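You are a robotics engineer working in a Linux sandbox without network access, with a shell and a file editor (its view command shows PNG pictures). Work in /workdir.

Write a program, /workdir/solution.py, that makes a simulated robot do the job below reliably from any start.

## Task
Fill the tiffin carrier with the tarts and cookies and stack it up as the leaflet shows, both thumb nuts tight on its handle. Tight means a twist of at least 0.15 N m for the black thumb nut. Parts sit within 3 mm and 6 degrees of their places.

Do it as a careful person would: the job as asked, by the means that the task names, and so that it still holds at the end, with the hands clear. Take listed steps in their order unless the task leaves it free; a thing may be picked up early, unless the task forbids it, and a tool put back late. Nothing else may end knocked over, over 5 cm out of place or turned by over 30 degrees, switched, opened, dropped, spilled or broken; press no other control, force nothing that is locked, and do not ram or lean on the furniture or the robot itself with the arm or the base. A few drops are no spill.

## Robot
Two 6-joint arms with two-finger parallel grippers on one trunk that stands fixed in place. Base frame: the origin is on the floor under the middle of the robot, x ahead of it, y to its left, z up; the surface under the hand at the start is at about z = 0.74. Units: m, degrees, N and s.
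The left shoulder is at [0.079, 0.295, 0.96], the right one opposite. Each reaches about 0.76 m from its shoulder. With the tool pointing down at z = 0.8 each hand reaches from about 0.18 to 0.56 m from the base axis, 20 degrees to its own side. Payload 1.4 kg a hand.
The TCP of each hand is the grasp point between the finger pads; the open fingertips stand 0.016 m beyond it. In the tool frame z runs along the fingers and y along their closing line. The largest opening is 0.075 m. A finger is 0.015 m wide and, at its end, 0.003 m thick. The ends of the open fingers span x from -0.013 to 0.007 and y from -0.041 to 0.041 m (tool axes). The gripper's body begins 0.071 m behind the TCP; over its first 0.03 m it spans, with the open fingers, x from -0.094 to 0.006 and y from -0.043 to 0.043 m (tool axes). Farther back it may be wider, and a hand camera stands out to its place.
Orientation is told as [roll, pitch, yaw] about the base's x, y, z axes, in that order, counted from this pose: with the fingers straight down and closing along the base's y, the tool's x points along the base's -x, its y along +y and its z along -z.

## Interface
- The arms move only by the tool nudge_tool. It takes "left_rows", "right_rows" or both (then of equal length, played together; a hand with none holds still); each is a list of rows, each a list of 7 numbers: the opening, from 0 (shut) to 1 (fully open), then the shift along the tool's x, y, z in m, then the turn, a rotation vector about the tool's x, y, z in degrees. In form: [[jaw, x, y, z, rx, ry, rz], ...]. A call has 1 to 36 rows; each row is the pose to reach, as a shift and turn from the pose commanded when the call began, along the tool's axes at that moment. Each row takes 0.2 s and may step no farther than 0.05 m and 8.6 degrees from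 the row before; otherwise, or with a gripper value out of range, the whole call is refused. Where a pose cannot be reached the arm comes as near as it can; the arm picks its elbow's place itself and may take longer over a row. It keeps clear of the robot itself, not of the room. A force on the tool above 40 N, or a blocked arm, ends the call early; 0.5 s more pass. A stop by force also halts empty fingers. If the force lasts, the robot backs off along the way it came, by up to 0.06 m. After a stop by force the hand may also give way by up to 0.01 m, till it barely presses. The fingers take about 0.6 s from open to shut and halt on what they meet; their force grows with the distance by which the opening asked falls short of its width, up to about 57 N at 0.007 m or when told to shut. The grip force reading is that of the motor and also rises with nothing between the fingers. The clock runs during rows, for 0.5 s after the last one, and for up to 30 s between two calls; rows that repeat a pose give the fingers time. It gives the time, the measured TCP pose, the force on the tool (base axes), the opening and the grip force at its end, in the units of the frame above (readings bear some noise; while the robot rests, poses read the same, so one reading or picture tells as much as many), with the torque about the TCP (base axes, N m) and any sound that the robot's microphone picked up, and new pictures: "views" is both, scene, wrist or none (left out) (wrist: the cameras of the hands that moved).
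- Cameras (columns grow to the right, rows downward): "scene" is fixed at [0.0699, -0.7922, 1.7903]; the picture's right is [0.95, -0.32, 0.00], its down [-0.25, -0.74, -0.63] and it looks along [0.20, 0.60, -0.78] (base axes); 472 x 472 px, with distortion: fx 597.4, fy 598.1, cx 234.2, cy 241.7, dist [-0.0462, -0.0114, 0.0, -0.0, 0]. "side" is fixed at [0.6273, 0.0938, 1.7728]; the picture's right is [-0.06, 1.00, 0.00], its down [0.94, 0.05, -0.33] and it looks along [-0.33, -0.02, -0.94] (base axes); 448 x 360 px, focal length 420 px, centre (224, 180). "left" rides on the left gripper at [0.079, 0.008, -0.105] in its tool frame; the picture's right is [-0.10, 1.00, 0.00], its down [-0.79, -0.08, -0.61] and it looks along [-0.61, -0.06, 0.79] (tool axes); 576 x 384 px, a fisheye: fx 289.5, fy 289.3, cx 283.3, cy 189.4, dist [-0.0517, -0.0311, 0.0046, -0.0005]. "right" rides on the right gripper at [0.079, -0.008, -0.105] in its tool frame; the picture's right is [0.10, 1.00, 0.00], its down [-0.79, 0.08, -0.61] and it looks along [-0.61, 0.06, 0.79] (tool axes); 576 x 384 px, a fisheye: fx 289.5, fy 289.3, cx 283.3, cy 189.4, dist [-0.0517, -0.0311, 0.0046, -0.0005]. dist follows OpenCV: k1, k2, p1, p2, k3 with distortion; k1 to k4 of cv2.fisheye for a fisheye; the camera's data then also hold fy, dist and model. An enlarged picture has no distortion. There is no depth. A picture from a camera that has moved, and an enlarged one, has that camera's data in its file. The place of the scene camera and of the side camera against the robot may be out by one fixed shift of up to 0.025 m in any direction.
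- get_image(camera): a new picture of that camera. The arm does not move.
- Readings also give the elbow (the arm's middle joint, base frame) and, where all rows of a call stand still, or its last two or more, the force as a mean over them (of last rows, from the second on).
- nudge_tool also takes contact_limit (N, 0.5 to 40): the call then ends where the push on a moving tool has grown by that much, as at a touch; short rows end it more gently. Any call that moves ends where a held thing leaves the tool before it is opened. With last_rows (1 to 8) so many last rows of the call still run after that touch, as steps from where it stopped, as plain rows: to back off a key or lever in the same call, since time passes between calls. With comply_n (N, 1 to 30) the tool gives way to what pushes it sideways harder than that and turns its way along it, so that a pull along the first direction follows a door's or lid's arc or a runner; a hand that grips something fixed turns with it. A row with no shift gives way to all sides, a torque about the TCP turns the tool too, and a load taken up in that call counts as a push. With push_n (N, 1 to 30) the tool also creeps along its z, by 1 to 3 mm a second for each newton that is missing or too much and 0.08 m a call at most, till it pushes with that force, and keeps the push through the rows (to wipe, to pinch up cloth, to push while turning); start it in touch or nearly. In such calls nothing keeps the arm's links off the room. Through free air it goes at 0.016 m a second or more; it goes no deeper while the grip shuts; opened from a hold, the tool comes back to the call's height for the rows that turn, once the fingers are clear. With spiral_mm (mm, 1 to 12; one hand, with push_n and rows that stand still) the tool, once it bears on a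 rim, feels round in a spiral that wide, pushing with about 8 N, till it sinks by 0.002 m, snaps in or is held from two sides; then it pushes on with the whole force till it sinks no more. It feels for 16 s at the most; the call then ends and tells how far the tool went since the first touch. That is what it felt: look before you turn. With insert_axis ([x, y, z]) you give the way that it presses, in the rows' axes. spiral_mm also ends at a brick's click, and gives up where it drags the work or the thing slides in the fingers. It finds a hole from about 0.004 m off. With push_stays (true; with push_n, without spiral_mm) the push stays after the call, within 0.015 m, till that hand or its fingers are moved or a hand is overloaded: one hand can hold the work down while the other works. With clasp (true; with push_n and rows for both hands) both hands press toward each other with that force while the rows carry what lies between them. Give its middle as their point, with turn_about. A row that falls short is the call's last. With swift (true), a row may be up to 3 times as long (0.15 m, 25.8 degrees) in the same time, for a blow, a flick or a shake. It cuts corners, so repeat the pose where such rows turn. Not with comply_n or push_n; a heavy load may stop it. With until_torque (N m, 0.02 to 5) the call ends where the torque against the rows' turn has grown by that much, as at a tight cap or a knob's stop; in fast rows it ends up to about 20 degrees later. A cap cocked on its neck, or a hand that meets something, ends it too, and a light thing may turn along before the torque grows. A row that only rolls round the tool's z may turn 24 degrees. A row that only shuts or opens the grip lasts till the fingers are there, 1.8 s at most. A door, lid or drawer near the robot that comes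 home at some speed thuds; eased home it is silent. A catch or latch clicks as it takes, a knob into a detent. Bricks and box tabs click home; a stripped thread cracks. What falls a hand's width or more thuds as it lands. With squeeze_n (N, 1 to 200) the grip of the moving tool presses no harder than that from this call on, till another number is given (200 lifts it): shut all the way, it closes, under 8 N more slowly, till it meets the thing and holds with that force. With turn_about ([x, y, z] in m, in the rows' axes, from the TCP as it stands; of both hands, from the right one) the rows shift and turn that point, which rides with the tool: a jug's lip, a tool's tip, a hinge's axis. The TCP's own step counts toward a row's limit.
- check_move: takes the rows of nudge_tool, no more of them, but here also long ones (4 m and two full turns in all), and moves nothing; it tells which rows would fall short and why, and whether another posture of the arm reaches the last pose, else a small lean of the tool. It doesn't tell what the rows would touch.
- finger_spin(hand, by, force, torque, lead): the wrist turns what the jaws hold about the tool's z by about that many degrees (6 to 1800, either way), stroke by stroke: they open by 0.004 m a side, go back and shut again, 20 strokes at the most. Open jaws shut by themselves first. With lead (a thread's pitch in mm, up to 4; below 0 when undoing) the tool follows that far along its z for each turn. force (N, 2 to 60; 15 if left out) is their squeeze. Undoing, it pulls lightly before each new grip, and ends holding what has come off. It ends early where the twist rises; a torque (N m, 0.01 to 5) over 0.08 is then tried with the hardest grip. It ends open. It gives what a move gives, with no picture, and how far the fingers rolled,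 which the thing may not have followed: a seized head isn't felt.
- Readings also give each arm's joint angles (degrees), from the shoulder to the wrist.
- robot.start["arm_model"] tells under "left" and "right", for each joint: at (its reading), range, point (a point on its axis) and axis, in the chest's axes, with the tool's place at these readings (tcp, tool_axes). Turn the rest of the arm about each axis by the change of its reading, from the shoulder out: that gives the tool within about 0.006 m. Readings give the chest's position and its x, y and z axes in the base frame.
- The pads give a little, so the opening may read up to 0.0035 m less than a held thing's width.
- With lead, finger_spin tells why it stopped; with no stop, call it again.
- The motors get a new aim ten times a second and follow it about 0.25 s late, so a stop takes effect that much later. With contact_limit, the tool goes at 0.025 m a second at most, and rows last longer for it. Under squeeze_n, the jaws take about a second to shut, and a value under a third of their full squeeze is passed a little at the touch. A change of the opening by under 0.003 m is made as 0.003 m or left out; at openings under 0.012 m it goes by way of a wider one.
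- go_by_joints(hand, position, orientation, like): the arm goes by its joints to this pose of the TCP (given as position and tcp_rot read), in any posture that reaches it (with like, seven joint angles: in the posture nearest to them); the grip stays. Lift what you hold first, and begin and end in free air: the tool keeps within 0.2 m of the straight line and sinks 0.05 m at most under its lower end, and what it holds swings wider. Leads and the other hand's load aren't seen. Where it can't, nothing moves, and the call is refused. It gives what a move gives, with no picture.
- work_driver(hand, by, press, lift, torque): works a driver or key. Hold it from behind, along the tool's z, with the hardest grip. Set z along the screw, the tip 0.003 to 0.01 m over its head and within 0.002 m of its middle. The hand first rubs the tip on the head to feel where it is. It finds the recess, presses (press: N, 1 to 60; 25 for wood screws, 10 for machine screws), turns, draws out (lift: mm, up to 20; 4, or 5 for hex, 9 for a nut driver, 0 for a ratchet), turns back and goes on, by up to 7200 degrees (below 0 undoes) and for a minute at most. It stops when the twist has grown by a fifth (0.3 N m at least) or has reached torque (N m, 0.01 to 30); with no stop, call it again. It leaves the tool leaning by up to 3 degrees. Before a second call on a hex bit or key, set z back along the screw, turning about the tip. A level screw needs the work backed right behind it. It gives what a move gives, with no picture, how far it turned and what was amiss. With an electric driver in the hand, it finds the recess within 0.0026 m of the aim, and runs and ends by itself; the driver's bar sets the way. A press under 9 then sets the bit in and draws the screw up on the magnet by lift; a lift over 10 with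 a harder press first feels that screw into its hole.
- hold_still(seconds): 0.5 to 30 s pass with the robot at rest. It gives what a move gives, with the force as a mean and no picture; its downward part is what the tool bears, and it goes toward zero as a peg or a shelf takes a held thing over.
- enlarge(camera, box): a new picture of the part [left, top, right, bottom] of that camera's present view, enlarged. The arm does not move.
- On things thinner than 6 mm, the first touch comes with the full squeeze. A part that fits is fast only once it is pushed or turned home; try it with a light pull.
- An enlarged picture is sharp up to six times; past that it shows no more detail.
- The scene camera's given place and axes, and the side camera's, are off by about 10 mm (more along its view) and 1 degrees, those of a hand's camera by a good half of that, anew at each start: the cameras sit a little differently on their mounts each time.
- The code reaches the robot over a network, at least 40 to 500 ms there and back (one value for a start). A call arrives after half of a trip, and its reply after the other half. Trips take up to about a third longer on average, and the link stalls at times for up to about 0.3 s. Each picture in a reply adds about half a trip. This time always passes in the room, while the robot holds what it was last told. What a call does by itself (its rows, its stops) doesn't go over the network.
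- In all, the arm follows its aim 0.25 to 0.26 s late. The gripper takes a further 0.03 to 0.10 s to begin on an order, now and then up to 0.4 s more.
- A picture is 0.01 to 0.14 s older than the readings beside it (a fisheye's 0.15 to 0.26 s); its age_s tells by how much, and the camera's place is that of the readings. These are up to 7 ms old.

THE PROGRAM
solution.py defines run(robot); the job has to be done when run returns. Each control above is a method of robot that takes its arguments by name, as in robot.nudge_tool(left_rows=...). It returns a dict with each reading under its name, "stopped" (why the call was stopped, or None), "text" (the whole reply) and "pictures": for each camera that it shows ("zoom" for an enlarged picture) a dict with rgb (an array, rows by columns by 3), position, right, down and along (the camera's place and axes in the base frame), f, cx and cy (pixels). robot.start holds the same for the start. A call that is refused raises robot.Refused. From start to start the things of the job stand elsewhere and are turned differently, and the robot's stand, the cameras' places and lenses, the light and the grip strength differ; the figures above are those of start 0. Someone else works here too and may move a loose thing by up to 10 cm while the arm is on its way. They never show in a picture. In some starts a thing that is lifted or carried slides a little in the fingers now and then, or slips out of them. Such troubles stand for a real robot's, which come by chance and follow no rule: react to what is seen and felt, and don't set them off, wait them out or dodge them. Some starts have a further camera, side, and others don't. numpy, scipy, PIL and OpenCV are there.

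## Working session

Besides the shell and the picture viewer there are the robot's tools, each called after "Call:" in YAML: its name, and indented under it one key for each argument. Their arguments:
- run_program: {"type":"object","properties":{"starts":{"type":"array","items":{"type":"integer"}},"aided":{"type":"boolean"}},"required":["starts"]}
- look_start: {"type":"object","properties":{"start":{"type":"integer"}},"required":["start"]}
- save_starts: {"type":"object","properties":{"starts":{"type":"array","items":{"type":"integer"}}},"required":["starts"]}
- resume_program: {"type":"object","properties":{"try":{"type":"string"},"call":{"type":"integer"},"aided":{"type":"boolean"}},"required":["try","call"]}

Start 0 reads:
t: 0.0
left_position: [0.3181, 0.229, 0.9565]
left_tcp_rot: [0.2, 1.1, -0.1]
left_ft_force: [0.3, -0.2, -0.5]
left_ft_torque: [-0.03, 0.02, 0.01]
left_grip_width: 0.075
left_grip_force: 0.0
left_joint angles: [13.2, 9.6, 0.0, 99.8, 71.8, 89.9, 13.1]
left_elbow: [0.1222, 0.285, 1.2202]
right_position: [0.2685, -0.0519, 0.9843]
right_tcp_rot: [-0.1, -0.1, 0.1]
right_ft_force: [0.0, -0.8, -0.2]
right_ft_torque: [-0.03, 0.02, 0.03]
right_grip_width: 0.075
right_grip_force: 0.0
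right_joint angles: [44.6, 18.1, 0.0, 82.5, 79.4, 90.2, 44.5]
right_elbow: [0.1332, -0.2281, 1.2109]
chest position: [0.0001, -0.0001, 0.96]
chest axes: [[1.0, -0.0002, 0.0], [0.0002, 1.0, 0.0], [0.0, 0.0, 1.0]]
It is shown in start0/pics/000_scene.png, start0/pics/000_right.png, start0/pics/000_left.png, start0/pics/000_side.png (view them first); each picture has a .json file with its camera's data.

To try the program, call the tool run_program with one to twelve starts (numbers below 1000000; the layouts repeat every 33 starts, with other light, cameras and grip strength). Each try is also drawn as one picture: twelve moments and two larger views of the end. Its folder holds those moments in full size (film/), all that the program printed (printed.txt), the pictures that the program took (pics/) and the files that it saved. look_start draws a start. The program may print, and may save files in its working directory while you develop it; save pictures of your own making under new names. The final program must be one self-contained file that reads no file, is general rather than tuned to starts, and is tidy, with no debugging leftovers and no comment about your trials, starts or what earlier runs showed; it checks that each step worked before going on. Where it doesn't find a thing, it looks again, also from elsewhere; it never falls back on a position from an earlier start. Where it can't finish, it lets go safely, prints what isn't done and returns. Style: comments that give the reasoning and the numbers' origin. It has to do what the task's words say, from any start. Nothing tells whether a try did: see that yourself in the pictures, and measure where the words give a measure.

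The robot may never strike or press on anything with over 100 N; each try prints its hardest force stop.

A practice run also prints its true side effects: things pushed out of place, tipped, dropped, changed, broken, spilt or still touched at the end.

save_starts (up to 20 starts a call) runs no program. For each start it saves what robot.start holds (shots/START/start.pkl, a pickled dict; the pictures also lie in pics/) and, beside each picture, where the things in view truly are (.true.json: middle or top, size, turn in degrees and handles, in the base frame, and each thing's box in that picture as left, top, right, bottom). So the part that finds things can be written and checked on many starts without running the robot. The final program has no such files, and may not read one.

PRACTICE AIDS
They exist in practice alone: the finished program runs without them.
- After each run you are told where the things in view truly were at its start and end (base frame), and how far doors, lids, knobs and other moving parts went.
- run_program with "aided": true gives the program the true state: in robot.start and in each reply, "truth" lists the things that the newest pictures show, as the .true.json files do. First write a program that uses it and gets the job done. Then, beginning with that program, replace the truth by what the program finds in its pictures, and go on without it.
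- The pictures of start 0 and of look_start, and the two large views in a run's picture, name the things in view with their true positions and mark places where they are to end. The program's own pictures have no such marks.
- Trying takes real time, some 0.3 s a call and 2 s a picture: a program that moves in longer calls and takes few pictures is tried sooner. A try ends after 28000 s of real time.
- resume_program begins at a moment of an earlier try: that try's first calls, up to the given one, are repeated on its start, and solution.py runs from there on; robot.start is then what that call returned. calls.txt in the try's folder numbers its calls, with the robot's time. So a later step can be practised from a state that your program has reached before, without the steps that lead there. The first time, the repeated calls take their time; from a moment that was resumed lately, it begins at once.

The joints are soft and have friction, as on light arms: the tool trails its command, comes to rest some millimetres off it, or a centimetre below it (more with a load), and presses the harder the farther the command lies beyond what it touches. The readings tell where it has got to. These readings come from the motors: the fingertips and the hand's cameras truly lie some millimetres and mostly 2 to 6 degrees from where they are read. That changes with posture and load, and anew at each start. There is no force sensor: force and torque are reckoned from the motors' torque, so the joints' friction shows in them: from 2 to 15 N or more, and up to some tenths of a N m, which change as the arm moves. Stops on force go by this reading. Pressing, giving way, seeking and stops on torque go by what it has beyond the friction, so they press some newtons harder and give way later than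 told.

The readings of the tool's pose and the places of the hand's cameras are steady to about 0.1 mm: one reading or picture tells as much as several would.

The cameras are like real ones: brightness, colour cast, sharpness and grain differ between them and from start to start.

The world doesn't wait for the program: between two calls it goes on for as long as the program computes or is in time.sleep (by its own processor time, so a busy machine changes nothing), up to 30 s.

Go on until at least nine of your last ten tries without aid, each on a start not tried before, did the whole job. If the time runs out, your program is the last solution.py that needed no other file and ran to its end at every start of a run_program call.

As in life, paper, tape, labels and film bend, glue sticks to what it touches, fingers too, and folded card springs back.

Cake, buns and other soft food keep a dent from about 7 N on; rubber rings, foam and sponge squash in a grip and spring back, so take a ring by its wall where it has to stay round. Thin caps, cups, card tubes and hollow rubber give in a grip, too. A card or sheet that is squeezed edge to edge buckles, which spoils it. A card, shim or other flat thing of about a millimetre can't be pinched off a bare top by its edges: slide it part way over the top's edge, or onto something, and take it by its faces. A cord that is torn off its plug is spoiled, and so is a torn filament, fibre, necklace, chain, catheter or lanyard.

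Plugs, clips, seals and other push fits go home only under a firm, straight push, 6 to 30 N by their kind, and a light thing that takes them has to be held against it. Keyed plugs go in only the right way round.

```bash
cd /workdir; ls -laR . | head -50; cat start0/pics/*.json; nproc; python3 --version
```

```text
.:
total 16
drwxr-xr-x  4 agent agent 4096 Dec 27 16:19 .
drwxr-xr-x 22 root  root  4096 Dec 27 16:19 ..
drwxr-xr-x  2 agent agent 4096 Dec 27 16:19 pics
drwxr-xr-x  3 agent agent 4096 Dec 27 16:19 start0

./pics:
total 8
drwxr-xr-x 2 agent agent 4096 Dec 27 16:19 .
drwxr-xr-x 4 agent agent 4096 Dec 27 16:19 ..

./start0:
total 12
drwxr-xr-x 3 agent agent 4096 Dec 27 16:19 .
drwxr-xr-x 4 agent agent 4096 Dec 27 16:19 ..
drwxr-xr-x 2 agent agent 4096 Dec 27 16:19 pics

./start0/pics:
total 1324
drwxr-xr-x 2 agent agent   4096 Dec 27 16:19 .
drwxr-xr-x 3 agent agent   4096 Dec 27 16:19 ..
-rw-r--r-- 1 agent agent    276 Jan  1  1970 000_left.json
-rw-r--r-- 1 agent agent 348437 Jan  1  1970 000_left.png
-rw-r--r-- 1 agent agent    277 Jan  1  1970 000_right.json
-rw-r--r-- 1 agent agent 348091 Jan  1  1970 000_right.png
-rw-r--r-- 1 agent agent    273 Jan  1  1970 000_scene.json
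-rw-r--r-- 1 agent agent 362460 Jan  1  1970 000_scene.png
-rw-r--r-- 1 agent agent    198 Jan  1  1970 000_side.json
-rw-r--r-- 1 agent agent 263553 Jan  1  1970 000_side.png
{"position": [0.2401, 0.2359, 1.0622], "right": [0.0992, 0.995, 0.0009], "down": [0.7986, -0.0803, 0.5964], "along": [0.5936, -0.0584, -0.8026], "f": 289.5, "cx": 283.3, "cy": 189.4, "fy": 289.3, "dist": [-0.0517, -0.0311, 0.0046, -0.0005], "model": "fisheye", "age_s": 0.236}{"position": [0.1885, -0.0607, 1.0896], "right": [-0.0986, 0.9951, -0.0021], "down": [0.786, 0.0791, 0.6131], "along": [0.6103, 0.0589, -0.7899], "f": 289.5, "cx": 283.3, "cy": 189.4, "fy": 289.3, "dist": [-0.0517, -0.0311, 0.0046, -0.0005], "model": "fisheye", "age_s": 0.217}{"position": [0.0699, -0.7922, 1.7903], "right": [0.9486, -0.3166, 0.0], "down": [-0.2455, -0.7356, -0.6314], "along": [0.1999, 0.5989, -0.7755], "f": 597.4, "cx": 234.2, "cy": 241.7, "fy": 598.1, "dist": [-0.0462, -0.0114, 0.0, -0.0, 0], "model": "radial", "age_s": 0.044}{"position": [0.6273, 0.0938, 1.7728], "right": [-0.0561, 0.9984, 0.0], "down": [0.9424, 0.0529, -0.3302], "along": [-0.3297, -0.0185, -0.9439], "f": 420.1, "cx": 224.0, "cy": 180.0, "age_s": 0.041}2
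Python 3.13.15
```

View /workdir/start0/pics/000_scene.png

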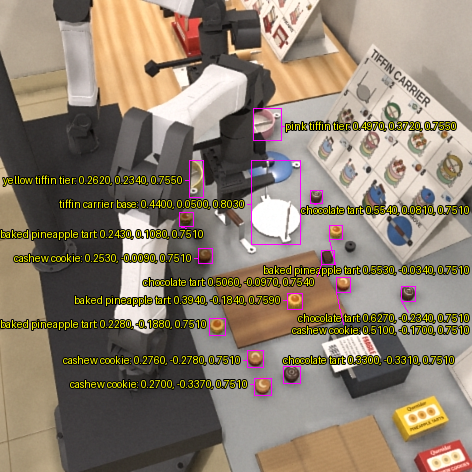

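View /workdir/start0/pics/000_right.png

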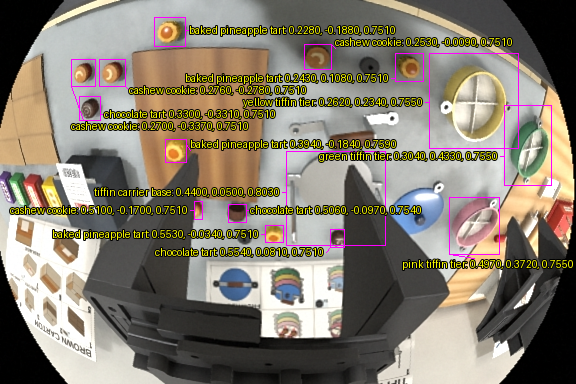

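View /workdir/start0/pics/000_left.png

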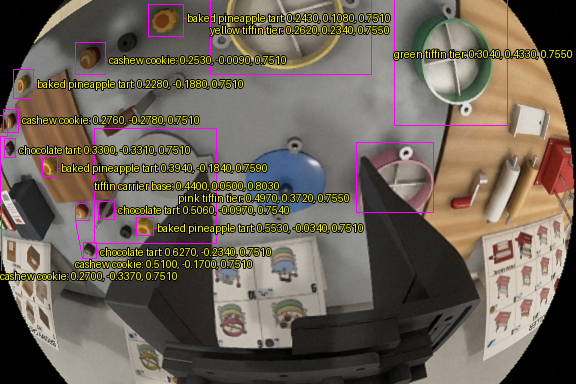

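View /workdir/start0/pics/000_side.png

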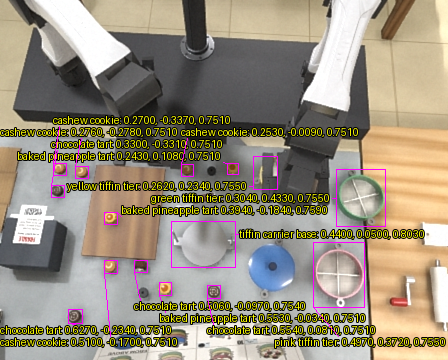

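```bash
cd /workdir; cat > solution.py <<'EOF'
import numpy as np
from PIL import Image
def run(robot):
    s=robot.start
    print({k:v for k,v in s.items() if k not in('pictures',)})
    print({k:{a:b for a,b in v.items() if a!='rgb'} for k,v in s['pictures'].items()})
    for i,box in enumerate([[300,30,472,270],[330,40,420,130],[390,60,472,150],[305,100,395,190],[370,130,460,220],[340,170,430,260],[200,150,320,270]]):
        r=robot.enlarge(camera='scene',box=box)
        p=r['pictures']['zoom']
        print({a:b for a,b in p.items() if a!='rgb'}, p['rgb'].shape)
        Image.fromarray(p['rgb']).save('z%d.png'%i)
    print(r['text'])
    print(r.keys())
EOF
```

```text
(no output)
```

Call:
run_program:
  starts: [0]
  aided: true

```text
start 0: the program ran to its end; ended at 4 s after 7 calls; force stops 0; side effects: none; picture: runs/001_start0/film.png
truly, at the start (base frame, m): tiffin carrier base middle [0.44, 0.05, 0.803], turned -90.0 degrees; green tiffin tier middle [0.304, 0.433, 0.755], turned 18.0 degrees; baked pineapple tart middle [0.394, -0.184, 0.759], turned 106.0 degrees; baked pineapple tart middle [0.228, -0.188, 0.751], turned -98.0 degrees; baked pineapple tart middle [0.243, 0.108, 0.751], turned -37.0 degrees; baked pineapple tart middle [0.553, -0.034, 0.751], turned 155.0 degrees; yellow tiffin tier middle [0.262, 0.234, 0.755], turned -75.0 degrees; chocolate tart middle [0.506, -0.097, 0.754], turned -96.0 degrees; chocolate tart middle [0.554, 0.081, 0.751], turned -48.0 degrees; chocolate tart middle [0.627, -0.234, 0.751], turned 127.0 degrees; chocolate tart middle [0.33, -0.331, 0.751], turned -125.0 degrees; pink tiffin tier middle [0.497, 0.372, 0.755], turned 0.0 degrees; cashew cookie middle [0.253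, -0.009, 0.751], turned 142.0 degrees; cashew cookie middle [0.51, -0.17, 0.751], turned 29.0 degrees; cashew cookie middle [0.276, -0.278, 0.751], turned 82.0 degrees; cashew cookie middle [0.27, -0.337, 0.751], turned -170.0 degrees
truly, at the end (base frame, m): tiffin carrier base middle [0.44, 0.05, 0.803], turned -90.0 degrees; green tiffin tier middle [0.304, 0.433, 0.755], turned 18.0 degrees; baked pineapple tart middle [0.394, -0.184, 0.759], turned 106.0 degrees; baked pineapple tart middle [0.228, -0.188, 0.751], turned -98.0 degrees; baked pineapple tart middle [0.243, 0.108, 0.751], turned -37.0 degrees; baked pineapple tart middle [0.553, -0.034, 0.751], turned 155.0 degrees; yellow tiffin tier middle [0.262, 0.234, 0.755], turned -75.0 degrees; chocolate tart middle [0.506, -0.097, 0.754], turned -96.0 degrees; chocolate tart middle [0.554, 0.081, 0.751], turned -48.0 degrees; chocolate tart middle [0.627, -0.234, 0.751], turned 127.0 degrees; chocolate tart middle [0.33, -0.331, 0.751], turned -125.0 degrees; pink tiffin tier middle [0.497, 0.372, 0.755], turned 0.0 degrees; cashew cookie middle [0.253, -0.009, 0.751], turned 142.0 degrees; cashew cookie middle [0.51, -0.17, 0.751], turned 29.0 degrees; cashew cookie middle [0.276, -0.278, 0.751], turned 82.0 degrees; cashew cookie middle [0.27, -0.337, 0.751], turned -170.0 degrees
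': 0.217}, 'left': {'position': array([0.2401, 0.2359, 1.0622]), 'right': array([9.92e-02, 9.95e-01, 9.00e-04]), 'down': array([ 0.7986, -0.0803,  0.5964]), 'along': array([ 0.5936, -0.0584, -0.8026]), 'f': 289.5, 'cx': 283.3, 'cy': 189.4, 'fy': 289.3, 'dist': array([-0.0517, -0.0311,  0.0046, -0.0005]), 'model': 'fisheye', 'age_s': 0.236}, 'side': {'position': array([0.6273, 0.0938, 1.7728]), 'right': array([-0.0561,  0.9984,  0.    ]), 'down': array([ 0.9424,  0.0529, -0.3302]), 'along': array([-0.3297, -0.0185, -0.9439]), 'f': 420.1, 'cx': 224.0, 'cy': 180.0, 'age_s': 0.041}}
{'position': array([ 0.0699, -0.7922,  1.7903]), 'right': array([ 0.9486, -0.3166,  0.    ]), 'down': array([-0.2455, -0.7356, -0.6314]), 'along': array([ 0.1999,  0.5989, -0.7755]), 'f': 1160.1, 'cx': -5.8, 'cy': 416.6, 'age_s': 0.025} (472, 472, 3)
{'position': array([ 0.0699, -0.7922,  1.7903]), 'right': array([ 0.9486, -0.3166,  0.    ]), 'down': array([-0.2455, -0.7356, -0.6314]), 'along': array([ 0.1999,  0.5989, -0.7755]), 'f': 3073.6, 'cx': -494.3, 'cy': 1047.4, 'age_s': 0.042} (472, 472, 3)
{'position': array([ 0.0699, -0.7922,  1.7903]), 'right': array([ 0.9486, -0.3166,  0.    ]), 'down': array([-0.2455, -0.7356, -0.6314]), 'along': array([ 0.1999,  0.5989, -0.7755]), 'f': 3070.9, 'cx': -785.2, 'cy': 944.8, 'age_s': 0.05} (472, 472, 3)
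{'position': array([ 0.0699, -0.7922,  1.7903]), 'right': array([ 0.9486, -0.3166,  0.    ]), 'down': array([-0.2455, -0.7356, -0.6314]), 'along': array([ 0.1999,  0.5989, -0.7755]), 'f': 3101.7, 'cx': -368.1, 'cy': 739.8, 'age_s': 0.034} (472, 472, 3)
{'position': array([ 0.0699, -0.7922,  1.7903]), 'right': array([ 0.9486, -0.3166,  0.    ]), 'down': array([-0.2455, -0.7356, -0.6314]), 'along': array([ 0.1999,  0.5989, -0.7755]), 'f': 3076.4, 'cx': -701.0, 'cy': 581.4, 'age_s': 0.022} (472, 472, 3)
{'position': array([ 0.0699, -0.7922,  1.7903]), 'right': array([ 0.9486, -0.3166,  0.    ]), 'down': array([-0.2455, -0.7356, -0.6314]), 'along': array([ 0.1999,  0.5989, -0.7755]), 'f': 3098.9, 'cx': -549.7, 'cy': 375.1, 'age_s': 0.04} (472, 472, 3)
{'position': array([ 0.0699, -0.7922,  1.7903]), 'right': array([ 0.9486, -0.3166,  0.    ]), 'down': array([-0.2455, -0.7356, -0.6314]), 'along': array([ 0.1999,  0.5989, -0.7755]), 'f': 2345.0, 'cx': 134.3, 'cy': 360.4, 'age_s': 0.034} (472, 472, 3)
3.93 times; it has an f, cx and cy of its own
dict_keys(['stopped', 'text', '3.93 times; it has an f, cx and cy of its own', 'truth', 'pictures'])
```

Call:
save_starts:
  starts: [0,1,2,3,4,5,6,7,8,9,10,11,12,13,14,15,16,17,18,19]

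```text
shots/0: start.pkl, pics/000_scene.true.json, pics/000_right.true.json, pics/000_left.true.json, pics/000_side.true.json
shots/1: start.pkl, pics/000_scene.true.json, pics/000_right.true.json, pics/000_left.true.json, pics/000_side.true.json
shots/2: start.pkl, pics/000_scene.true.json, pics/000_right.true.json, pics/000_left.true.json, pics/000_side.true.json
shots/3: start.pkl, pics/000_scene.true.json, pics/000_right.true.json, pics/000_left.true.json, pics/000_side.true.json
shots/4: start.pkl, pics/000_scene.true.json, pics/000_right.true.json, pics/000_left.true.json, pics/000_side.true.json
shots/5: start.pkl, pics/000_scene.true.json, pics/000_right.true.json, pics/000_left.true.json, pics/000_side.true.json
shots/6: start.pkl, pics/000_scene.true.json, pics/000_right.true.json, pics/000_left.true.json, pics/000_side.true.json
shots/7: start.pkl, pics/000_scene.true.json, pics/000_right.true.json, pics/000_left.true.json, pics/000_side.true.json
shots/8: start.pkl, pics/000_scene.true.json, pics/000_right.true.json, pics/000_left.true.json, pics/000_side.true.json
shots/9: start.pkl, pics/000_scene.true.json, pics/000_right.true.json, pics/000_left.true.json, pics/000_side.true.json
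shots/10: start.pkl, pics/000_scene.true.json, pics/000_right.true.json, pics/000_left.true.json, pics/000_side.true.json
shots/11: start.pkl, pics/000_scene.true.json, pics/000_right.true.json, pics/000_left.true.json, pics/000_side.true.json
shots/12: start.pkl, pics/000_scene.true.json, pics/000_right.true.json, pics/000_left.true.json, pics/000_side.true.json
shots/13: start.pkl, pics/000_scene.true.json, pics/000_right.true.json, pics/000_left.true.json, pics/000_side.true.json
shots/14: start.pkl, pics/000_scene.true.json, pics/000_right.true.json, pics/000_left.true.json, pics/000_side.true.json
shots/15: start.pkl, pics/000_scene.true.json, pics/000_right.true.json, pics/000_left.true.json, pics/000_side.true.json
shots/16: start.pkl, pics/000_scene.true.json, pics/000_right.true.json, pics/000_left.true.json, pics/000_side.true.json
shots/17: start.pkl, pics/000_scene.true.json, pics/000_right.true.json, pics/000_left.true.json, pics/000_side.true.json
shots/18: start.pkl, pics/000_scene.true.json, pics/000_right.true.json, pics/000_left.true.json, pics/000_side.true.json
shots/19: start.pkl, pics/000_scene.true.json, pics/000_right.true.json, pics/000_left.true.json, pics/000_side.true.json
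```

```bash
cd /workdir; ls -R runs/001_start0; cat runs/001_start0/printed.txt | head -c 9000; echo; cat runs/001_start0/calls.txt; cat shots/0/pics/000_side.true.json; ls shots/*/pics | grep -c side.png
```

```text
runs/001_start0:
calls.txt
film
film.png
pics
printed.txt
solution.py
z0.png
z1.png
z2.png
z3.png
z4.png
z5.png
z6.png

runs/001_start0/film:
00_0s.png
01_0s.png
02_0s.png
03_0s.png
04_0s.png
05_0s.png
06_4s.png
07_4s.png
08_4s.png
09_4s.png
10_4s.png
11_4s.png

runs/001_start0/pics:
000_left.json
000_left.png
000_right.json
000_right.png
000_scene.json
000_scene.png
000_side.json
000_side.png
001_zoom.json
001_zoom.png
002_zoom.json
002_zoom.png
003_zoom.json
003_zoom.png
004_zoom.json
004_zoom.png
005_zoom.json
005_zoom.png
006_zoom.json
006_zoom.png
007_zoom.json
007_zoom.png
{'stopped': None, 'text': 't: 0.0\nleft_position: [0.3181, 0.229, 0.9565]\nleft_tcp_rot: [0.2, 1.1, -0.1]\nleft_ft_force: [0.3, -0.2, -0.5]\nleft_ft_torque: [-0.03, 0.02, 0.01]\nleft_grip_width: 0.075\nleft_grip_force: 0.0\nleft_joint angles: [13.2, 9.6, 0.0, 99.8, 71.8, 89.9, 13.1]\nleft_elbow: [0.1222, 0.285, 1.2202]\nright_position: [0.2685, -0.0519, 0.9843]\nright_tcp_rot: [-0.1, -0.1, 0.1]\nright_ft_force: [0.0, -0.8, -0.2]\nright_ft_torque: [-0.03, 0.02, 0.03]\nright_grip_width: 0.075\nright_grip_force: 0.0\nright_joint angles: [44.6, 18.1, 0.0, 82.5, 79.4, 90.2, 44.5]\nright_elbow: [0.1332, -0.2281, 1.2109]\nchest position: [0.0001, -0.0001, 0.96]\nchest axes: [[1.0, -0.0002, 0.0], [0.0002, 1.0, 0.0], [0.0, 0.0, 1.0]]', 't': 0.0, 'left_position': [0.3181, 0.229, 0.9565], 'left_tcp_rot': [0.2, 1.1, -0.1], 'left_ft_force': [0.3, -0.2, -0.5], 'left_ft_torque': [-0.03, 0.02, 0.01], 'left_grip_width': 0.075, 'left_grip_force': 0.0, 'left_joint angles': [13.2, 9.6, 0.0, 99.8, 71.8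, 89.9, 13.1], 'left_elbow': [0.1222, 0.285, 1.2202], 'right_position': [0.2685, -0.0519, 0.9843], 'right_tcp_rot': [-0.1, -0.1, 0.1], 'right_ft_force': [0.0, -0.8, -0.2], 'right_ft_torque': [-0.03, 0.02, 0.03], 'right_grip_width': 0.075, 'right_grip_force': 0.0, 'right_joint angles': [44.6, 18.1, 0.0, 82.5, 79.4, 90.2, 44.5], 'right_elbow': [0.1332, -0.2281, 1.2109], 'chest position': [0.0001, -0.0001, 0.96], 'chest axes': [[1.0, -0.0002, 0.0], [0.0002, 1.0, 0.0], [0.0, 0.0, 1.0]], 'truth': [{'name': 'tiffin carrier base', 'centre': [0.44, 0.05, 0.803], 'size': [0.15, 0.11, 0.126], 'yaw': -90.0, 'tilt': 0, 'foot_top_z': [0.74, 0.866]}, {'name': 'green tiffin tier', 'centre': [0.304, 0.433, 0.755], 'size': [0.149, 0.11, 0.03], 'yaw': 18.0, 'tilt': 0, 'foot_top_z': [0.74, 0.77]}, {'name': 'baked pineapple tart', 'centre': [0.394, -0.184, 0.759], 'size': [0.029, 0.029, 0.021], 'yaw': 106.0, 'tilt': 0, 'foot_top_z': [0.748, 0.769]}, {'name': 'baked pineapple tart', 'centre': [0.228, -0.188, 0.751], 'size': [0.029, 0.029, 0.021], 'yaw': -98.0, 'tilt': 0, 'foot_top_z': [0.74, 0.761]}, {'name': 'baked pineapple tart', 'centre': [0.243, 0.108, 0.751], 'size': [0.029, 0.029, 0.021], 'yaw': -37.0, 'tilt': 0, 'foot_top_z': [0.74, 0.761]}, {'name': 'baked pineapple tart', 'centre': [0.553, -0.034, 0.751], 'size': [0.029, 0.029, 0.021], 'yaw': 155.0, 'tilt': 0, 'foot_top_z': [0.74, 0.761]}, {'name': 'yellow tiffin tier', 'centre': [0.262, 0.234, 0.755], 'size': [0.149, 0.11, 0.03], 'yaw': -75.0, 'tilt': 0, 'foot_top_z': [0.74, 0.77]}, {'name': 'chocolate tart', 'centre': [0.506, -0.097, 0.754], 'size': [0.029, 0.029, 0.021], 'yaw': -96.0, 'tilt': 81, 'foot_top_z': [0.734, 0.775]}, {'name': 'chocolate tart', 'centre': [0.554, 0.081, 0.751], 'size': [0.029, 0.029, 0.021], 'yaw': -48.0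, 'tilt': 0, 'foot_top_z': [0.74, 0.761]}, {'name': 'chocolate tart', 'centre': [0.627, -0.234, 0.751], 'size': [0.029, 0.029, 0.021], 'yaw': 127.0, 'tilt': 0, 'foot_top_z': [0.74, 0.761]}, {'name': 'chocolate tart', 'centre': [0.33, -0.331, 0.751], 'size': [0.029, 0.029, 0.021], 'yaw': -125.0, 'tilt': 0, 'foot_top_z': [0.74, 0.761]}, {'name': 'pink tiffin tier', 'centre': [0.497, 0.372, 0.755], 'size': [0.149, 0.11, 0.03], 'yaw': 0.0, 'tilt': 0, 'foot_top_z': [0.74, 0.77]}, {'name': 'cashew cookie', 'centre': [0.253, -0.009, 0.751], 'size': [0.029, 0.029, 0.021], 'yaw': 142.0, 'tilt': 0, 'foot_top_z': [0.74, 0.761]}, {'name': 'cashew cookie', 'centre': [0.51, -0.17, 0.751], 'size': [0.029, 0.029, 0.021], 'yaw': 29.0, 'tilt': 0, 'foot_top_z': [0.74, 0.761]}, {'name': 'cashew cookie', 'centre': [0.276, -0.278, 0.751], 'size': [0.029, 0.029, 0.021], 'yaw': 82.0, 'tilt': 0, 'foot_top_z': [0.74, 0.761]}, {'name': 'cashew cookie', 'centre': [0.27, -0.337, 0.751], 'size': [0.029, 0.029, 0.021], 'yaw': -170.0, 'tilt': 0, 'foot_top_z': [0.74, 0.761]}], 'arm_model': {'left': {'at': [13.2, 9.56, 0.0, 99.75, 71.77, 89.92, 13.1], 'range': [[-148.0, 173.0], [-88.0, 118.0], [0.0, 0.0], [2.0, 175.0], [-88.0, 88.0], [2.0, 178.0], [-118.0, 118.0]], 'point': [[0.06, 0.3, -0.0409], [0.0795, 0.2954, 0.0], [0.0795, 0.2954, 0.0], [0.1221, 0.2854, 0.2603], [0.3666, 0.2281, 0.236], [0.4037, 0.2194, 0.1612], [0.3646, 0.2285, 0.1267]], 'axis': [[0.0, 0.0, -1.0], [0.2283, 0.9736, 0.0], [0.0, 0.0, 0.0], [0.2283, 0.9736, 0.0], [0.2283, 0.9736, 0.0], [0.9734, -0.2283, -0.0188], [0.0186, -0.0029, 0.9998]], 'slides': [False, False, False, False, False, False, False], 'tcp': [0.3181, 0.229, -0.0035], 'tool_axes': [[-0.9998, 0.0017, 0.0186], [0.0017, 1.0, 0.0029], [-0.0186, 0.0029, -0.9998]]}, 'right': {'at':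 [44.61, 18.12, 0.0, 82.5, 79.36, 90.17, 44.53], 'range': [[-148.0, 173.0], [-88.0, 118.0], [0.0, 0.0], [2.0, 175.0], [-88.0, 88.0], [2.0, 178.0], [-118.0, 118.0]], 'point': [[0.06, -0.3, -0.0409], [0.0742, -0.2859, 0.0], [0.0742, -0.2859, 0.0], [0.1327, -0.2283, 0.2509], [0.312, -0.0514, 0.2647], [0.3401, -0.0237, 0.1908], [0.3121, -0.0515, 0.1554]], 'axis': [[0.0, 0.0, 1.0], [-0.7022, 0.712, 0.0], [0.0, 0.0, 0.0], [-0.7022, 0.712, 0.0], [-0.7022, 0.712, 0.0], [-0.712, -0.7022, -0.0004], [0.0024, -0.0019, -1.0]], 'slides': [False, False, False, False, False, False, False], 'tcp': [0.2684, -0.0518, 0.0243], 'tool_axes': [[-1.0, -0.0013, -0.0024], [-0.0013, 1.0, -0.0019], [0.0024, -0.0019, -1.0]]}}}
{'scene': {'position': array([ 0.0699, -0.7922,  1.7903]), 'right': array([ 0.9486, -0.3166,  0.    ]), 'down': array([-0.2455, -0.7356, -0.6314]), 'along': array([ 0.1999,  0.5989, -0.7755]), 'f': 597.4, 'cx': 234.2, 'cy': 241.7, 'fy': 598.1, 'dist': array([-0.0462, -0.0114,  0.    , -0.    ,  0.    ]), 'model': 'radial', 'age_s': 0.044}, 'right': {'position': array([ 0.1885, -0.0607,  1.0896]), 'right': array([-0.0986,  0.9951, -0.0021]), 'down': array([0.786 , 0.0791, 0.6131]), 'along': array([ 0.6103,  0.0589, -0.7899]), 'f': 289.5, 'cx': 283.3, 'cy': 189.4, 'fy': 289.3, 'dist': array([-0.0517, -0.0311,  0.0046, -0.0005]), 'model': 'fisheye', 'age_s': 0.217}, 'left': {'position': array([0.2401, 0.2359, 1.0622]), 'right': array([9.92e-02, 9.95e-01, 9.00e-04]), 'down': array([ 0.7986, -0.0803,  0.5964]), 'along': array([ 0.5936, -0.0584, -0.8026]), 'f': 289.5, 'cx': 283.3, 'cy': 189.4, 'fy': 289.3, 'dist': array([-0.0517, -0.0311,  0.0046, -0.0005]), 'model': 'fisheye', 'age_s': 0.236}, 'side': {'position': array([0.6273, 0.0938, 1.7728]), 'right': array([-0.0561,  0.9984,  0.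    ]), 'down': array([ 0.9424,  0.0529, -0.3302]), 'along': array([-0.3297, -0.0185, -0.9439]), 'f': 420.1, 'cx': 224.0, 'cy': 180.0, 'age_s': 0.041}}
{'position': array([ 0.0699, -0.7922,  1.7903]), 'right': array([ 0.9486, -0.3166,  0.    ]), 'down': array([-0.2455, -0.7356, -0.6314]), 'along': array([ 0.1999,  0.5989, -0.7755]), 'f': 1160.1, 'cx': -5.8, 'cy': 416.6, 'age_s': 0.025} (472, 472, 3)
{'position': array([ 0.0699, -0.7922,  1.7903]), 'right': array([ 0.9486, -0.3166,  0.    ]), 'down': array([-0.2455, -0.7356, -0.6314]), 'along': array([ 0.1999,  0.5989, -0.7755]), 'f': 3073.6, 'cx': -494.3, 'cy': 1047.4, 'age_s': 0.042} (472, 472, 3)
{'position': array([ 0.0699, -0.7922,  1.7903]), 'right': array([ 0.9486, -0.3166,  0.    ]), 'down': array([-0.2455, -0.7356, -0.6314]), 'along': array([ 0.1999,  0.5989, -0.7755]), 'f': 3070.9, 'cx': -785.2, 'cy': 944.8, 'age_s': 0.05} (472, 472, 3)
{'position': array([ 0.0699, -0.7922,  1.7903]), 'right': array([ 0.9486, -0.3166,  0.    ]), 'down': array([-0.2455, -0.7356, -0.6314]), 'along': array([ 0.1999,  0.5989, -0.7755]), 'f': 3101.7, 'cx': -368.1, 'cy': 739.8, 'age_s': 0.034} (472, 472, 3)
{'position': array([ 0.0699, -0.7922,  1.7903]), 'right': array([ 0.9486, -0.3166,  0.    ]), 'down': array([-0.2455, -0.7356, -0.6314]), 'along': array([ 0.1999,  0.5989, -0.7755]), 'f': 3076.4, 'cx': -701.0, 'cy': 581.4, 'age_s': 0.022} (472, 472, 3)
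{'position': array([ 0.0699, -0.7922,  1.7903]), 'right': array([ 0.9486, -0.3166,  0.    ]), 'down': array([-0.2455, -0.7356, -0.6314]), 'along': array([ 0.1999,  0.5989, -0.7755]), 'f': 3098.9, 'cx': -549.7, 'cy': 375.1, 'age_s': 0.04} (472, 472, 3)
{'position': array([ 0.0699, -0.7922,  1.7903]), 'right': array([ 0.9486, -0.3166,  0.    ]), 'down': array([-0.2455, -0.7356, -0.6314]), 'along': array([ 0.1999,  0.5989, -0.7755]), 'f': 2345.0, 'cx': 134.3, 'cy': 360.4, 'age_s': 0.034} (472, 472, 3)
3.93 times; it has an f, cx and cy of its own
dict_keys(['stopped', 'text', '3.93 times; it has an f, cx and cy of its own', 'truth', 'pictures'])

1 0.2 s enlarge
2 0.7 s enlarge
3 1.3 s enlarge
4 1.8 s enlarge
5 2.3 s enlarge
6 2.9 s enlarge
7 3.5 s enlarge
{"time_s": 0.0, "things": [{"name": "tiffin carrier base", "centre": [0.44, 0.05, 0.803], "size": [0.15, 0.11, 0.126], "yaw": -90.0, "tilt": 0, "foot_top_z": [0.74, 0.866], "box": [171, 221, 235, 267]}, {"name": "green tiffin tier", "centre": [0.304, 0.433, 0.755], "size": [0.149, 0.11, 0.03], "yaw": 18.0, "tilt": 0, "foot_top_z": [0.74, 0.77], "box": [336, 169, 385, 226]}, {"name": "baked pineapple tart", "centre": [0.394, -0.184, 0.759], "size": [0.029, 0.029, 0.021], "yaw": 106.0, "tilt": 0, "foot_top_z": [0.748, 0.769], "box": [104, 212, 117, 224]}, {"name": "baked pineapple tart", "centre": [0.228, -0.188, 0.751], "size": [0.029, 0.029, 0.021], "yaw": -98.0, "tilt": 0, "foot_top_z": [0.74, 0.761]}, {"name": "baked pineapple tart", "centre": [0.243, 0.108, 0.751], "size": [0.029, 0.029, 0.021], "yaw": -37.0, "tilt": 0, "foot_top_z": [0.74, 0.761], "box": [227, 163, 238, 174]}, {"name": "baked pineapple tart", "centre": [0.553, -0.034, 0.751], "size": [0.029, 0.029, 0.021], "yaw": 155.0, "tilt": 0, "foot_top_z": [0.74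, 0.761], "box": [159, 282, 171, 295]}, {"name": "yellow tiffin tier", "centre": [0.262, 0.234, 0.755], "size": [0.149, 0.11, 0.03], "yaw": -75.0, "tilt": 0, "foot_top_z": [0.74, 0.77], "box": [253, 156, 277, 189]}, {"name": "chocolate tart", "centre": [0.506, -0.097, 0.754], "size": [0.029, 0.029, 0.021], "yaw": -96.0, "tilt": 81, "foot_top_z": [0.734, 0.775], "box": [134, 260, 147, 272]}, {"name": "chocolate tart", "centre": [0.554, 0.081, 0.751], "size": [0.029, 0.029, 0.021], "yaw": -48.0, "tilt": 0, "foot_top_z": [0.74, 0.761], "box": [207, 285, 220, 298]}, {"name": "chocolate tart", "centre": [0.627, -0.234, 0.751], "size": [0.029, 0.029, 0.021], "yaw": 127.0, "tilt": 0, "foot_top_z": [0.74, 0.761], "box": [68, 309, 82, 323]}, {"name": "chocolate tart", "centre": [0.33, -0.331, 0.751], "size": [0.029, 0.029, 0.021], "yaw": -125.0, "tilt": 0, "foot_top_z": [0.74, 0.761], "box": [51, 185, 64, 197]}, {"name": "pink tiffin tier", "centre": [0.497, 0.372, 0.755], "size": [0.149, 0.11, 0.03], "yaw": 0.0, "tilt": 0, "foot_top_z": [0.74, 0.77], "box": [313, 242, 364, 307]}, {"name": "cashew cookie", "centre": [0.253, -0.009, 0.751], "size": [0.029, 0.029, 0.021], "yaw": 142.0, "tilt": 0, "foot_top_z": [0.74, 0.761], "box": [181, 164, 193, 176]}, {"name": "cashew cookie", "centre": [0.51, -0.17, 0.751], "size": [0.029, 0.029, 0.021], "yaw": 29.0, "tilt": 0, "foot_top_z": [0.74, 0.761], "box": [104, 260, 117, 273]}, {"name": "cashew cookie", "centre": [0.276, -0.278, 0.751], "size": [0.029, 0.029, 0.021], "yaw": 82.0, "tilt": 0, "foot_top_z": [0.74, 0.761], "box": [75, 166, 88, 178]}, {"name": "cashew cookie", "centre": [0.27, -0.337, 0.751], "size": [0.029, 0.029, 0.021], "yaw": -170.0, "tilt": 0, "foot_top_z": [0.74, 0.761], "box": [53, 163, 66, 175]}]}20
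```

View /workdir/runs/001_start0/film.png

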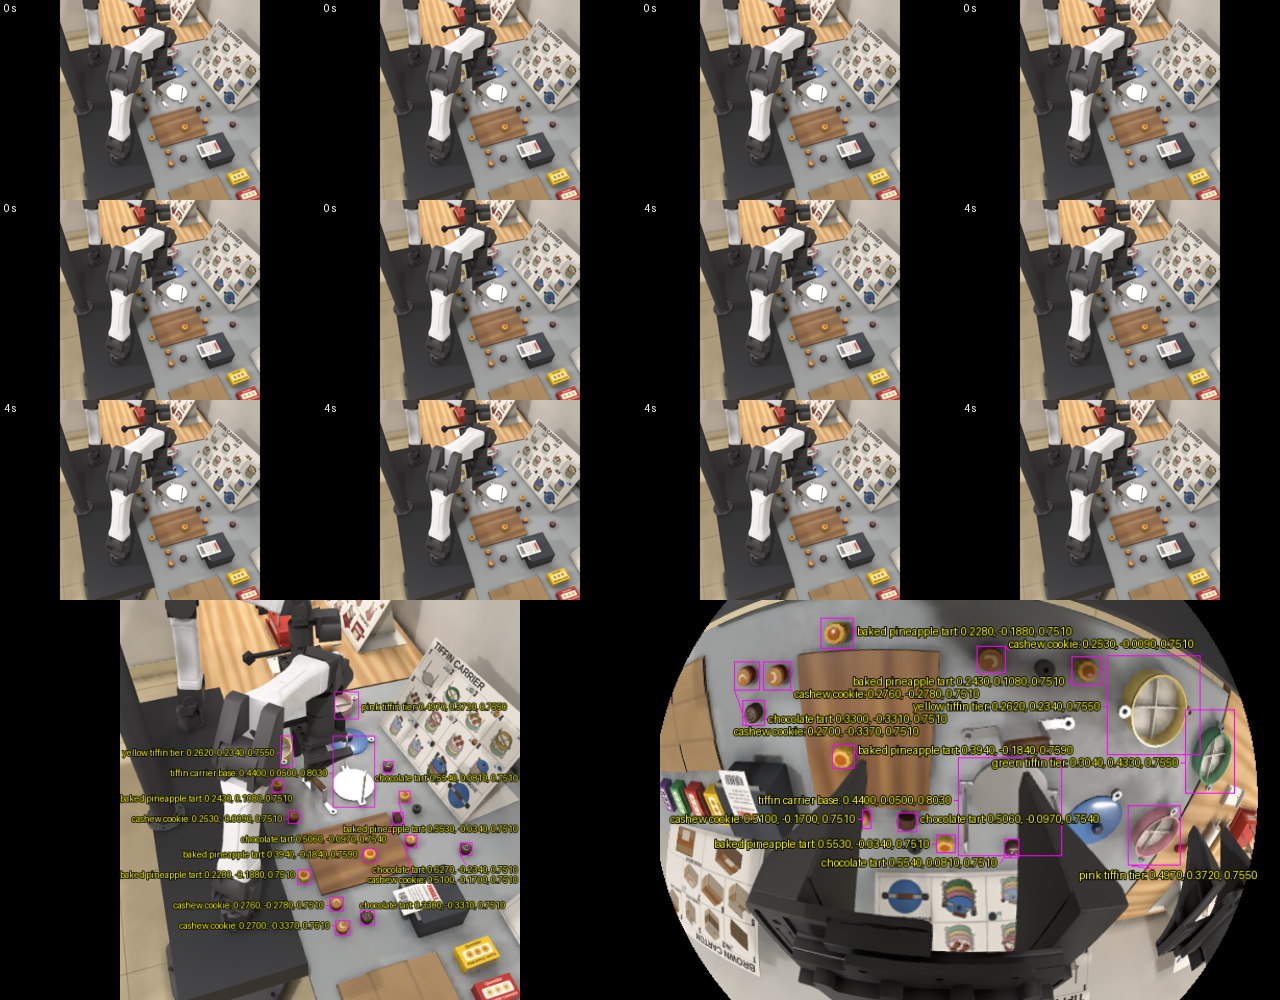

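```bash
cd /workdir/runs/001_start0; python3 -c "
from PIL import Image
ims=[Image.open('z%d.png'%i) for i in range(7)]
W=Image.new('RGB',(472*3,472*2))
for i,im in enumerate(ims[:6]): W.paste(im,((i%3)*472,(i//3)*472))
W.save('/tmp/a.png')
ims[6].resize((944,944),Image.LANCZOS).save('/tmp/b.png')
"
```

```text
(no output)
```

View /tmp/a.png

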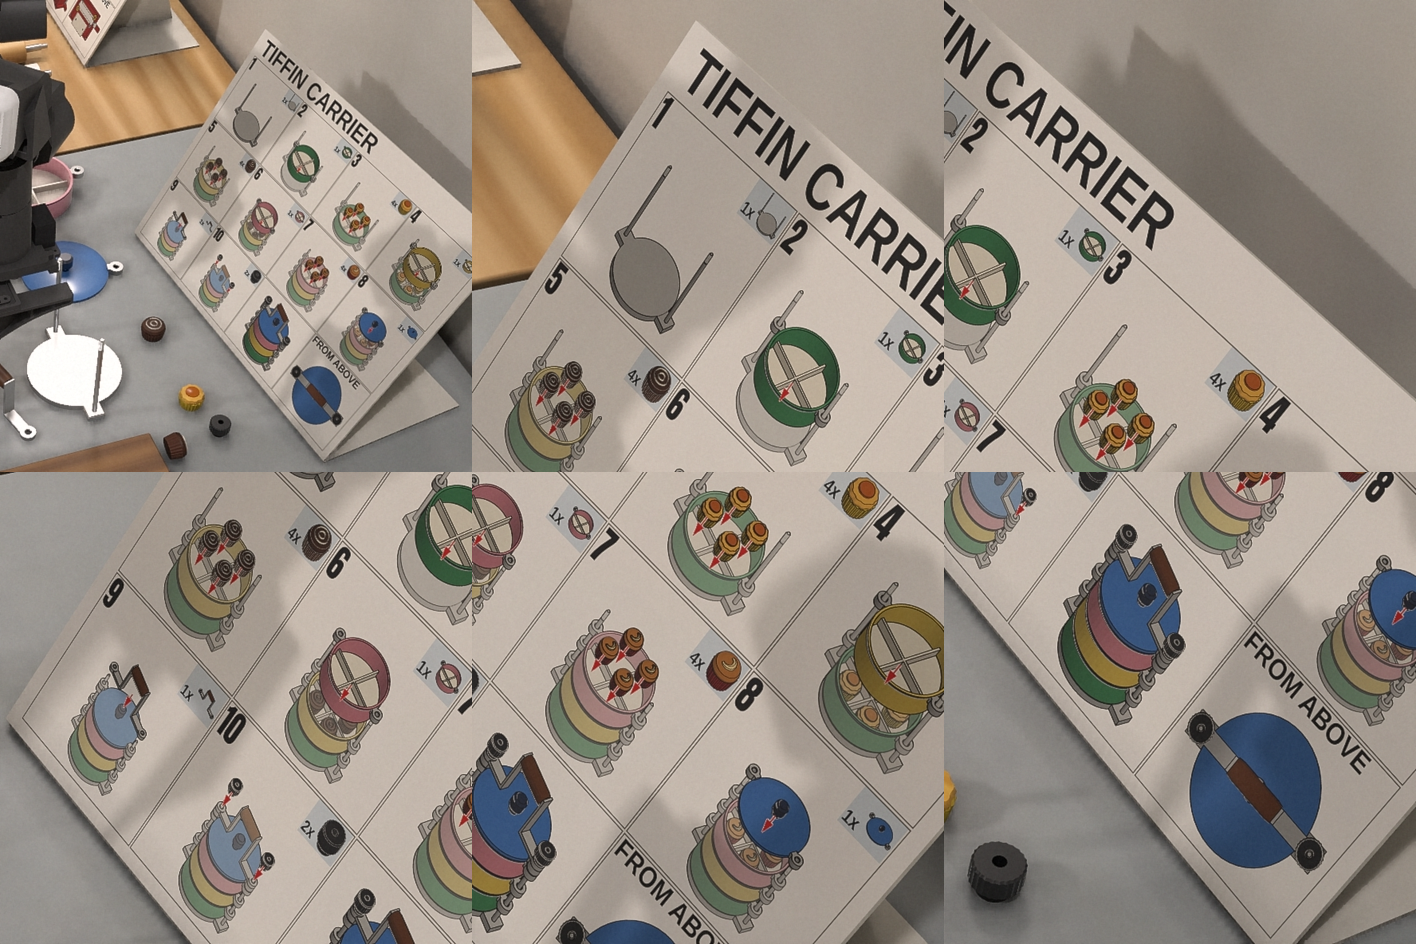

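View /tmp/b.png

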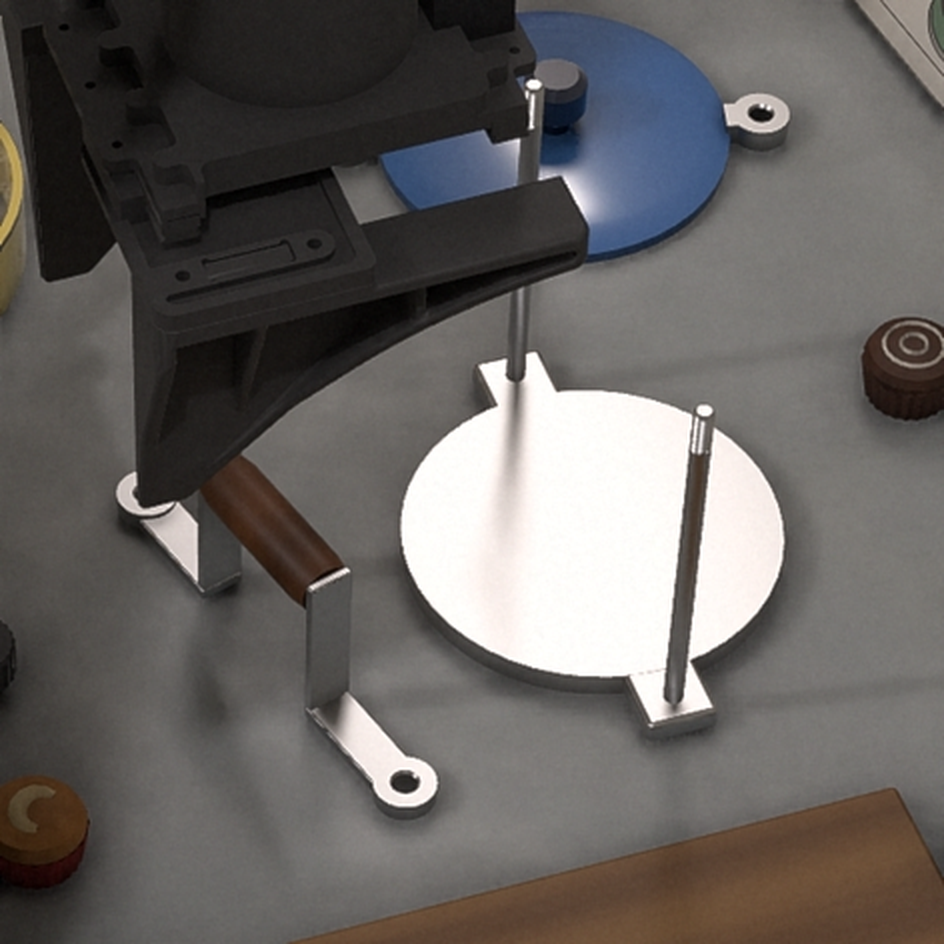

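```bash
cd /workdir; ls shots/*/pics | head -30; python3 -c "
from PIL import Image
import pickle,glob
for k in range(2):
  W=Image.new('RGB',(472*4,472*3))
  for i in range(10):
    s=pickle.load(open('shots/%d/start.pkl'%(i+10*k),'rb'))
    W.paste(Image.fromarray(s['pictures']['scene']['rgb']),((i%4)*472,(i//4)*472))
    print(i+10*k,list(s['pictures']),s['pictures']['scene']['rgb'].shape,s['pictures']['scene']['position'],s['left_position'],s['right_position'],s['chest position'])
  W.save('/tmp/m%d.png'%k)
"
```

```text
shots/0/pics:
000_left.json
000_left.png
000_left.true.json
000_right.json
000_right.png
000_right.true.json
000_scene.json
000_scene.png
000_scene.true.json
000_side.json
000_side.png
000_side.true.json

shots/1/pics:
000_left.json
000_left.png
000_left.true.json
000_right.json
000_right.png
000_right.true.json
000_scene.json
000_scene.png
000_scene.true.json
000_side.json
000_side.png
000_side.true.json

shots/10/pics:
000_left.json
0 ['scene', 'right', 'left', 'side'] (472, 472, 3) [ 0.0699 -0.7922  1.7903] [0.3181, 0.229, 0.9565] [0.2685, -0.0519, 0.9843] [0.0001, -0.0001, 0.96]
1 ['scene', 'right', 'left', 'side'] (472, 472, 3) [ 0.6659 -0.5811  1.3637] [0.3765, 0.1806, 0.9573] [0.3108, -0.121, 0.9575] [-0.0, 0.0001, 0.9602]
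2 ['scene', 'right', 'left', 'side'] (472, 472, 3) [ 0.7569 -0.3097  1.5823] [0.3462, 0.1836, 0.958] [0.3143, -0.1113, 0.9575] [-0.0, 0.0001, 0.9599]
3 ['scene', 'right', 'left', 'side'] (472, 472, 3) [ 0.4036 -0.7222  1.5806] [0.2512, 0.1092, 1.0222] [0.3059, -0.5455, 0.9575] [-0.0001, -0.0001, 0.9599]
4 ['scene', 'right', 'left', 'side'] (472, 472, 3) [0.0583 0.8268 1.3412] [0.3084, 0.1262, 0.9781] [0.3029, -0.1415, 1.0209] [-0.0, -0.0, 0.9602]
5 ['scene', 'right', 'left', 'side'] (472, 472, 3) [0.1796 0.8633 1.4359] [0.3101, 0.245, 1.0001] [0.2693, -0.0327, 0.959] [0.0001, -0.0, 0.96]
6 ['scene', 'right', 'left', 'side'] (472, 472, 3) [0.072  0.766  1.3322] [0.2976, 0.1514, 1.0103] [0.3211, -0.0936, 0.9577] [0.0, 0.0001, 0.96]
7 ['scene', 'right', 'left', 'side'] (472, 472, 3) [0.1302 0.8242 1.3615] [0.3154, 0.104, 0.9578] [0.3083, -0.1261, 0.9576] [0.0001, 0.0, 0.9599]
8 ['scene', 'right', 'left', 'side'] (472, 472, 3) [ 0.1884 -0.6024  1.4245] [0.3049, 0.137, 0.9927] [0.3137, -0.1128, 0.9798] [-0.0001, -0.0, 0.96]
9 ['scene', 'right', 'left', 'side'] (472, 472, 3) [0.116  1.0911 1.6364] [0.3446, 0.1908, 0.9575] [0.2541, -0.0979, 1.0215] [0.0, -0.0001, 0.9599]
10 ['scene', 'right', 'left', 'side'] (472, 472, 3) [ 0.2316 -0.728   1.4323] [0.2824, 0.4314, 0.9553] [0.3196, -0.2282, 0.9573] [0.0002, 0.0, 0.9602]
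11 ['scene', 'right', 'left', 'side'] (472, 472, 3) [0.641  0.5798 1.3598] [0.2727, 0.0049, 0.9585] [0.3217, -0.2282, 1.0137] [-0.0001, -0.0001, 0.9599]
12 ['scene', 'right', 'left', 'side'] (472, 472, 3) [0.1509 0.6808 1.5256] [0.3451, 0.1926, 0.9582] [0.3184, -0.1027, 0.9589] [-0.0002, -0.0001, 0.9599]
13 ['scene', 'right', 'left', 'side'] (472, 472, 3) [ 0.6372 -0.4878  1.4402] [0.3501, 0.1838, 0.9589] [0.3068, -0.1299, 0.9588] [0.0001, -0.0001, 0.9601]
14 ['scene', 'right', 'left', 'side'] (472, 472, 3) [0.6336 0.5721 1.5284] [0.2679, 0.0565, 0.9589] [0.3484, -0.2567, 0.9585] [0.0001, 0.0, 0.9601]
15 ['scene', 'right', 'left', 'side'] (472, 472, 3) [0.0522 1.0395 1.5982] [0.3091, 0.1254, 0.981] [0.3136, -0.1127, 0.9576] [0.0001, -0.0001, 0.9599]
16 ['scene', 'right', 'left', 'side'] (472, 472, 3) [0.1996 1.2897 1.5399] [0.3342, 0.2093, 0.9579] [0.3108, -0.1196, 0.9584] [-0.0, -0.0, 0.9601]
17 ['scene', 'right', 'left', 'side'] (472, 472, 3) [ 0.0729 -0.9925  1.6952] [0.2694, 0.0469, 0.9578] [0.2858, -0.2709, 1.0179] [-0.0, 0.0001, 0.96]
18 ['scene', 'right', 'left', 'side'] (472, 472, 3) [0.7408 0.5511 1.5052] [0.3016, 0.3945, 0.9561] [0.2918, -0.306, 0.9573] [0.0, -0.0, 0.96]
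19 ['scene', 'right', 'left', 'side'] (472, 472, 3) [0.6629 0.4265 1.6314] [0.2587, 0.0901, 1.002] [0.3548, -0.2355, 0.9575] [-0.0001, -0.0, 0.9598]
```

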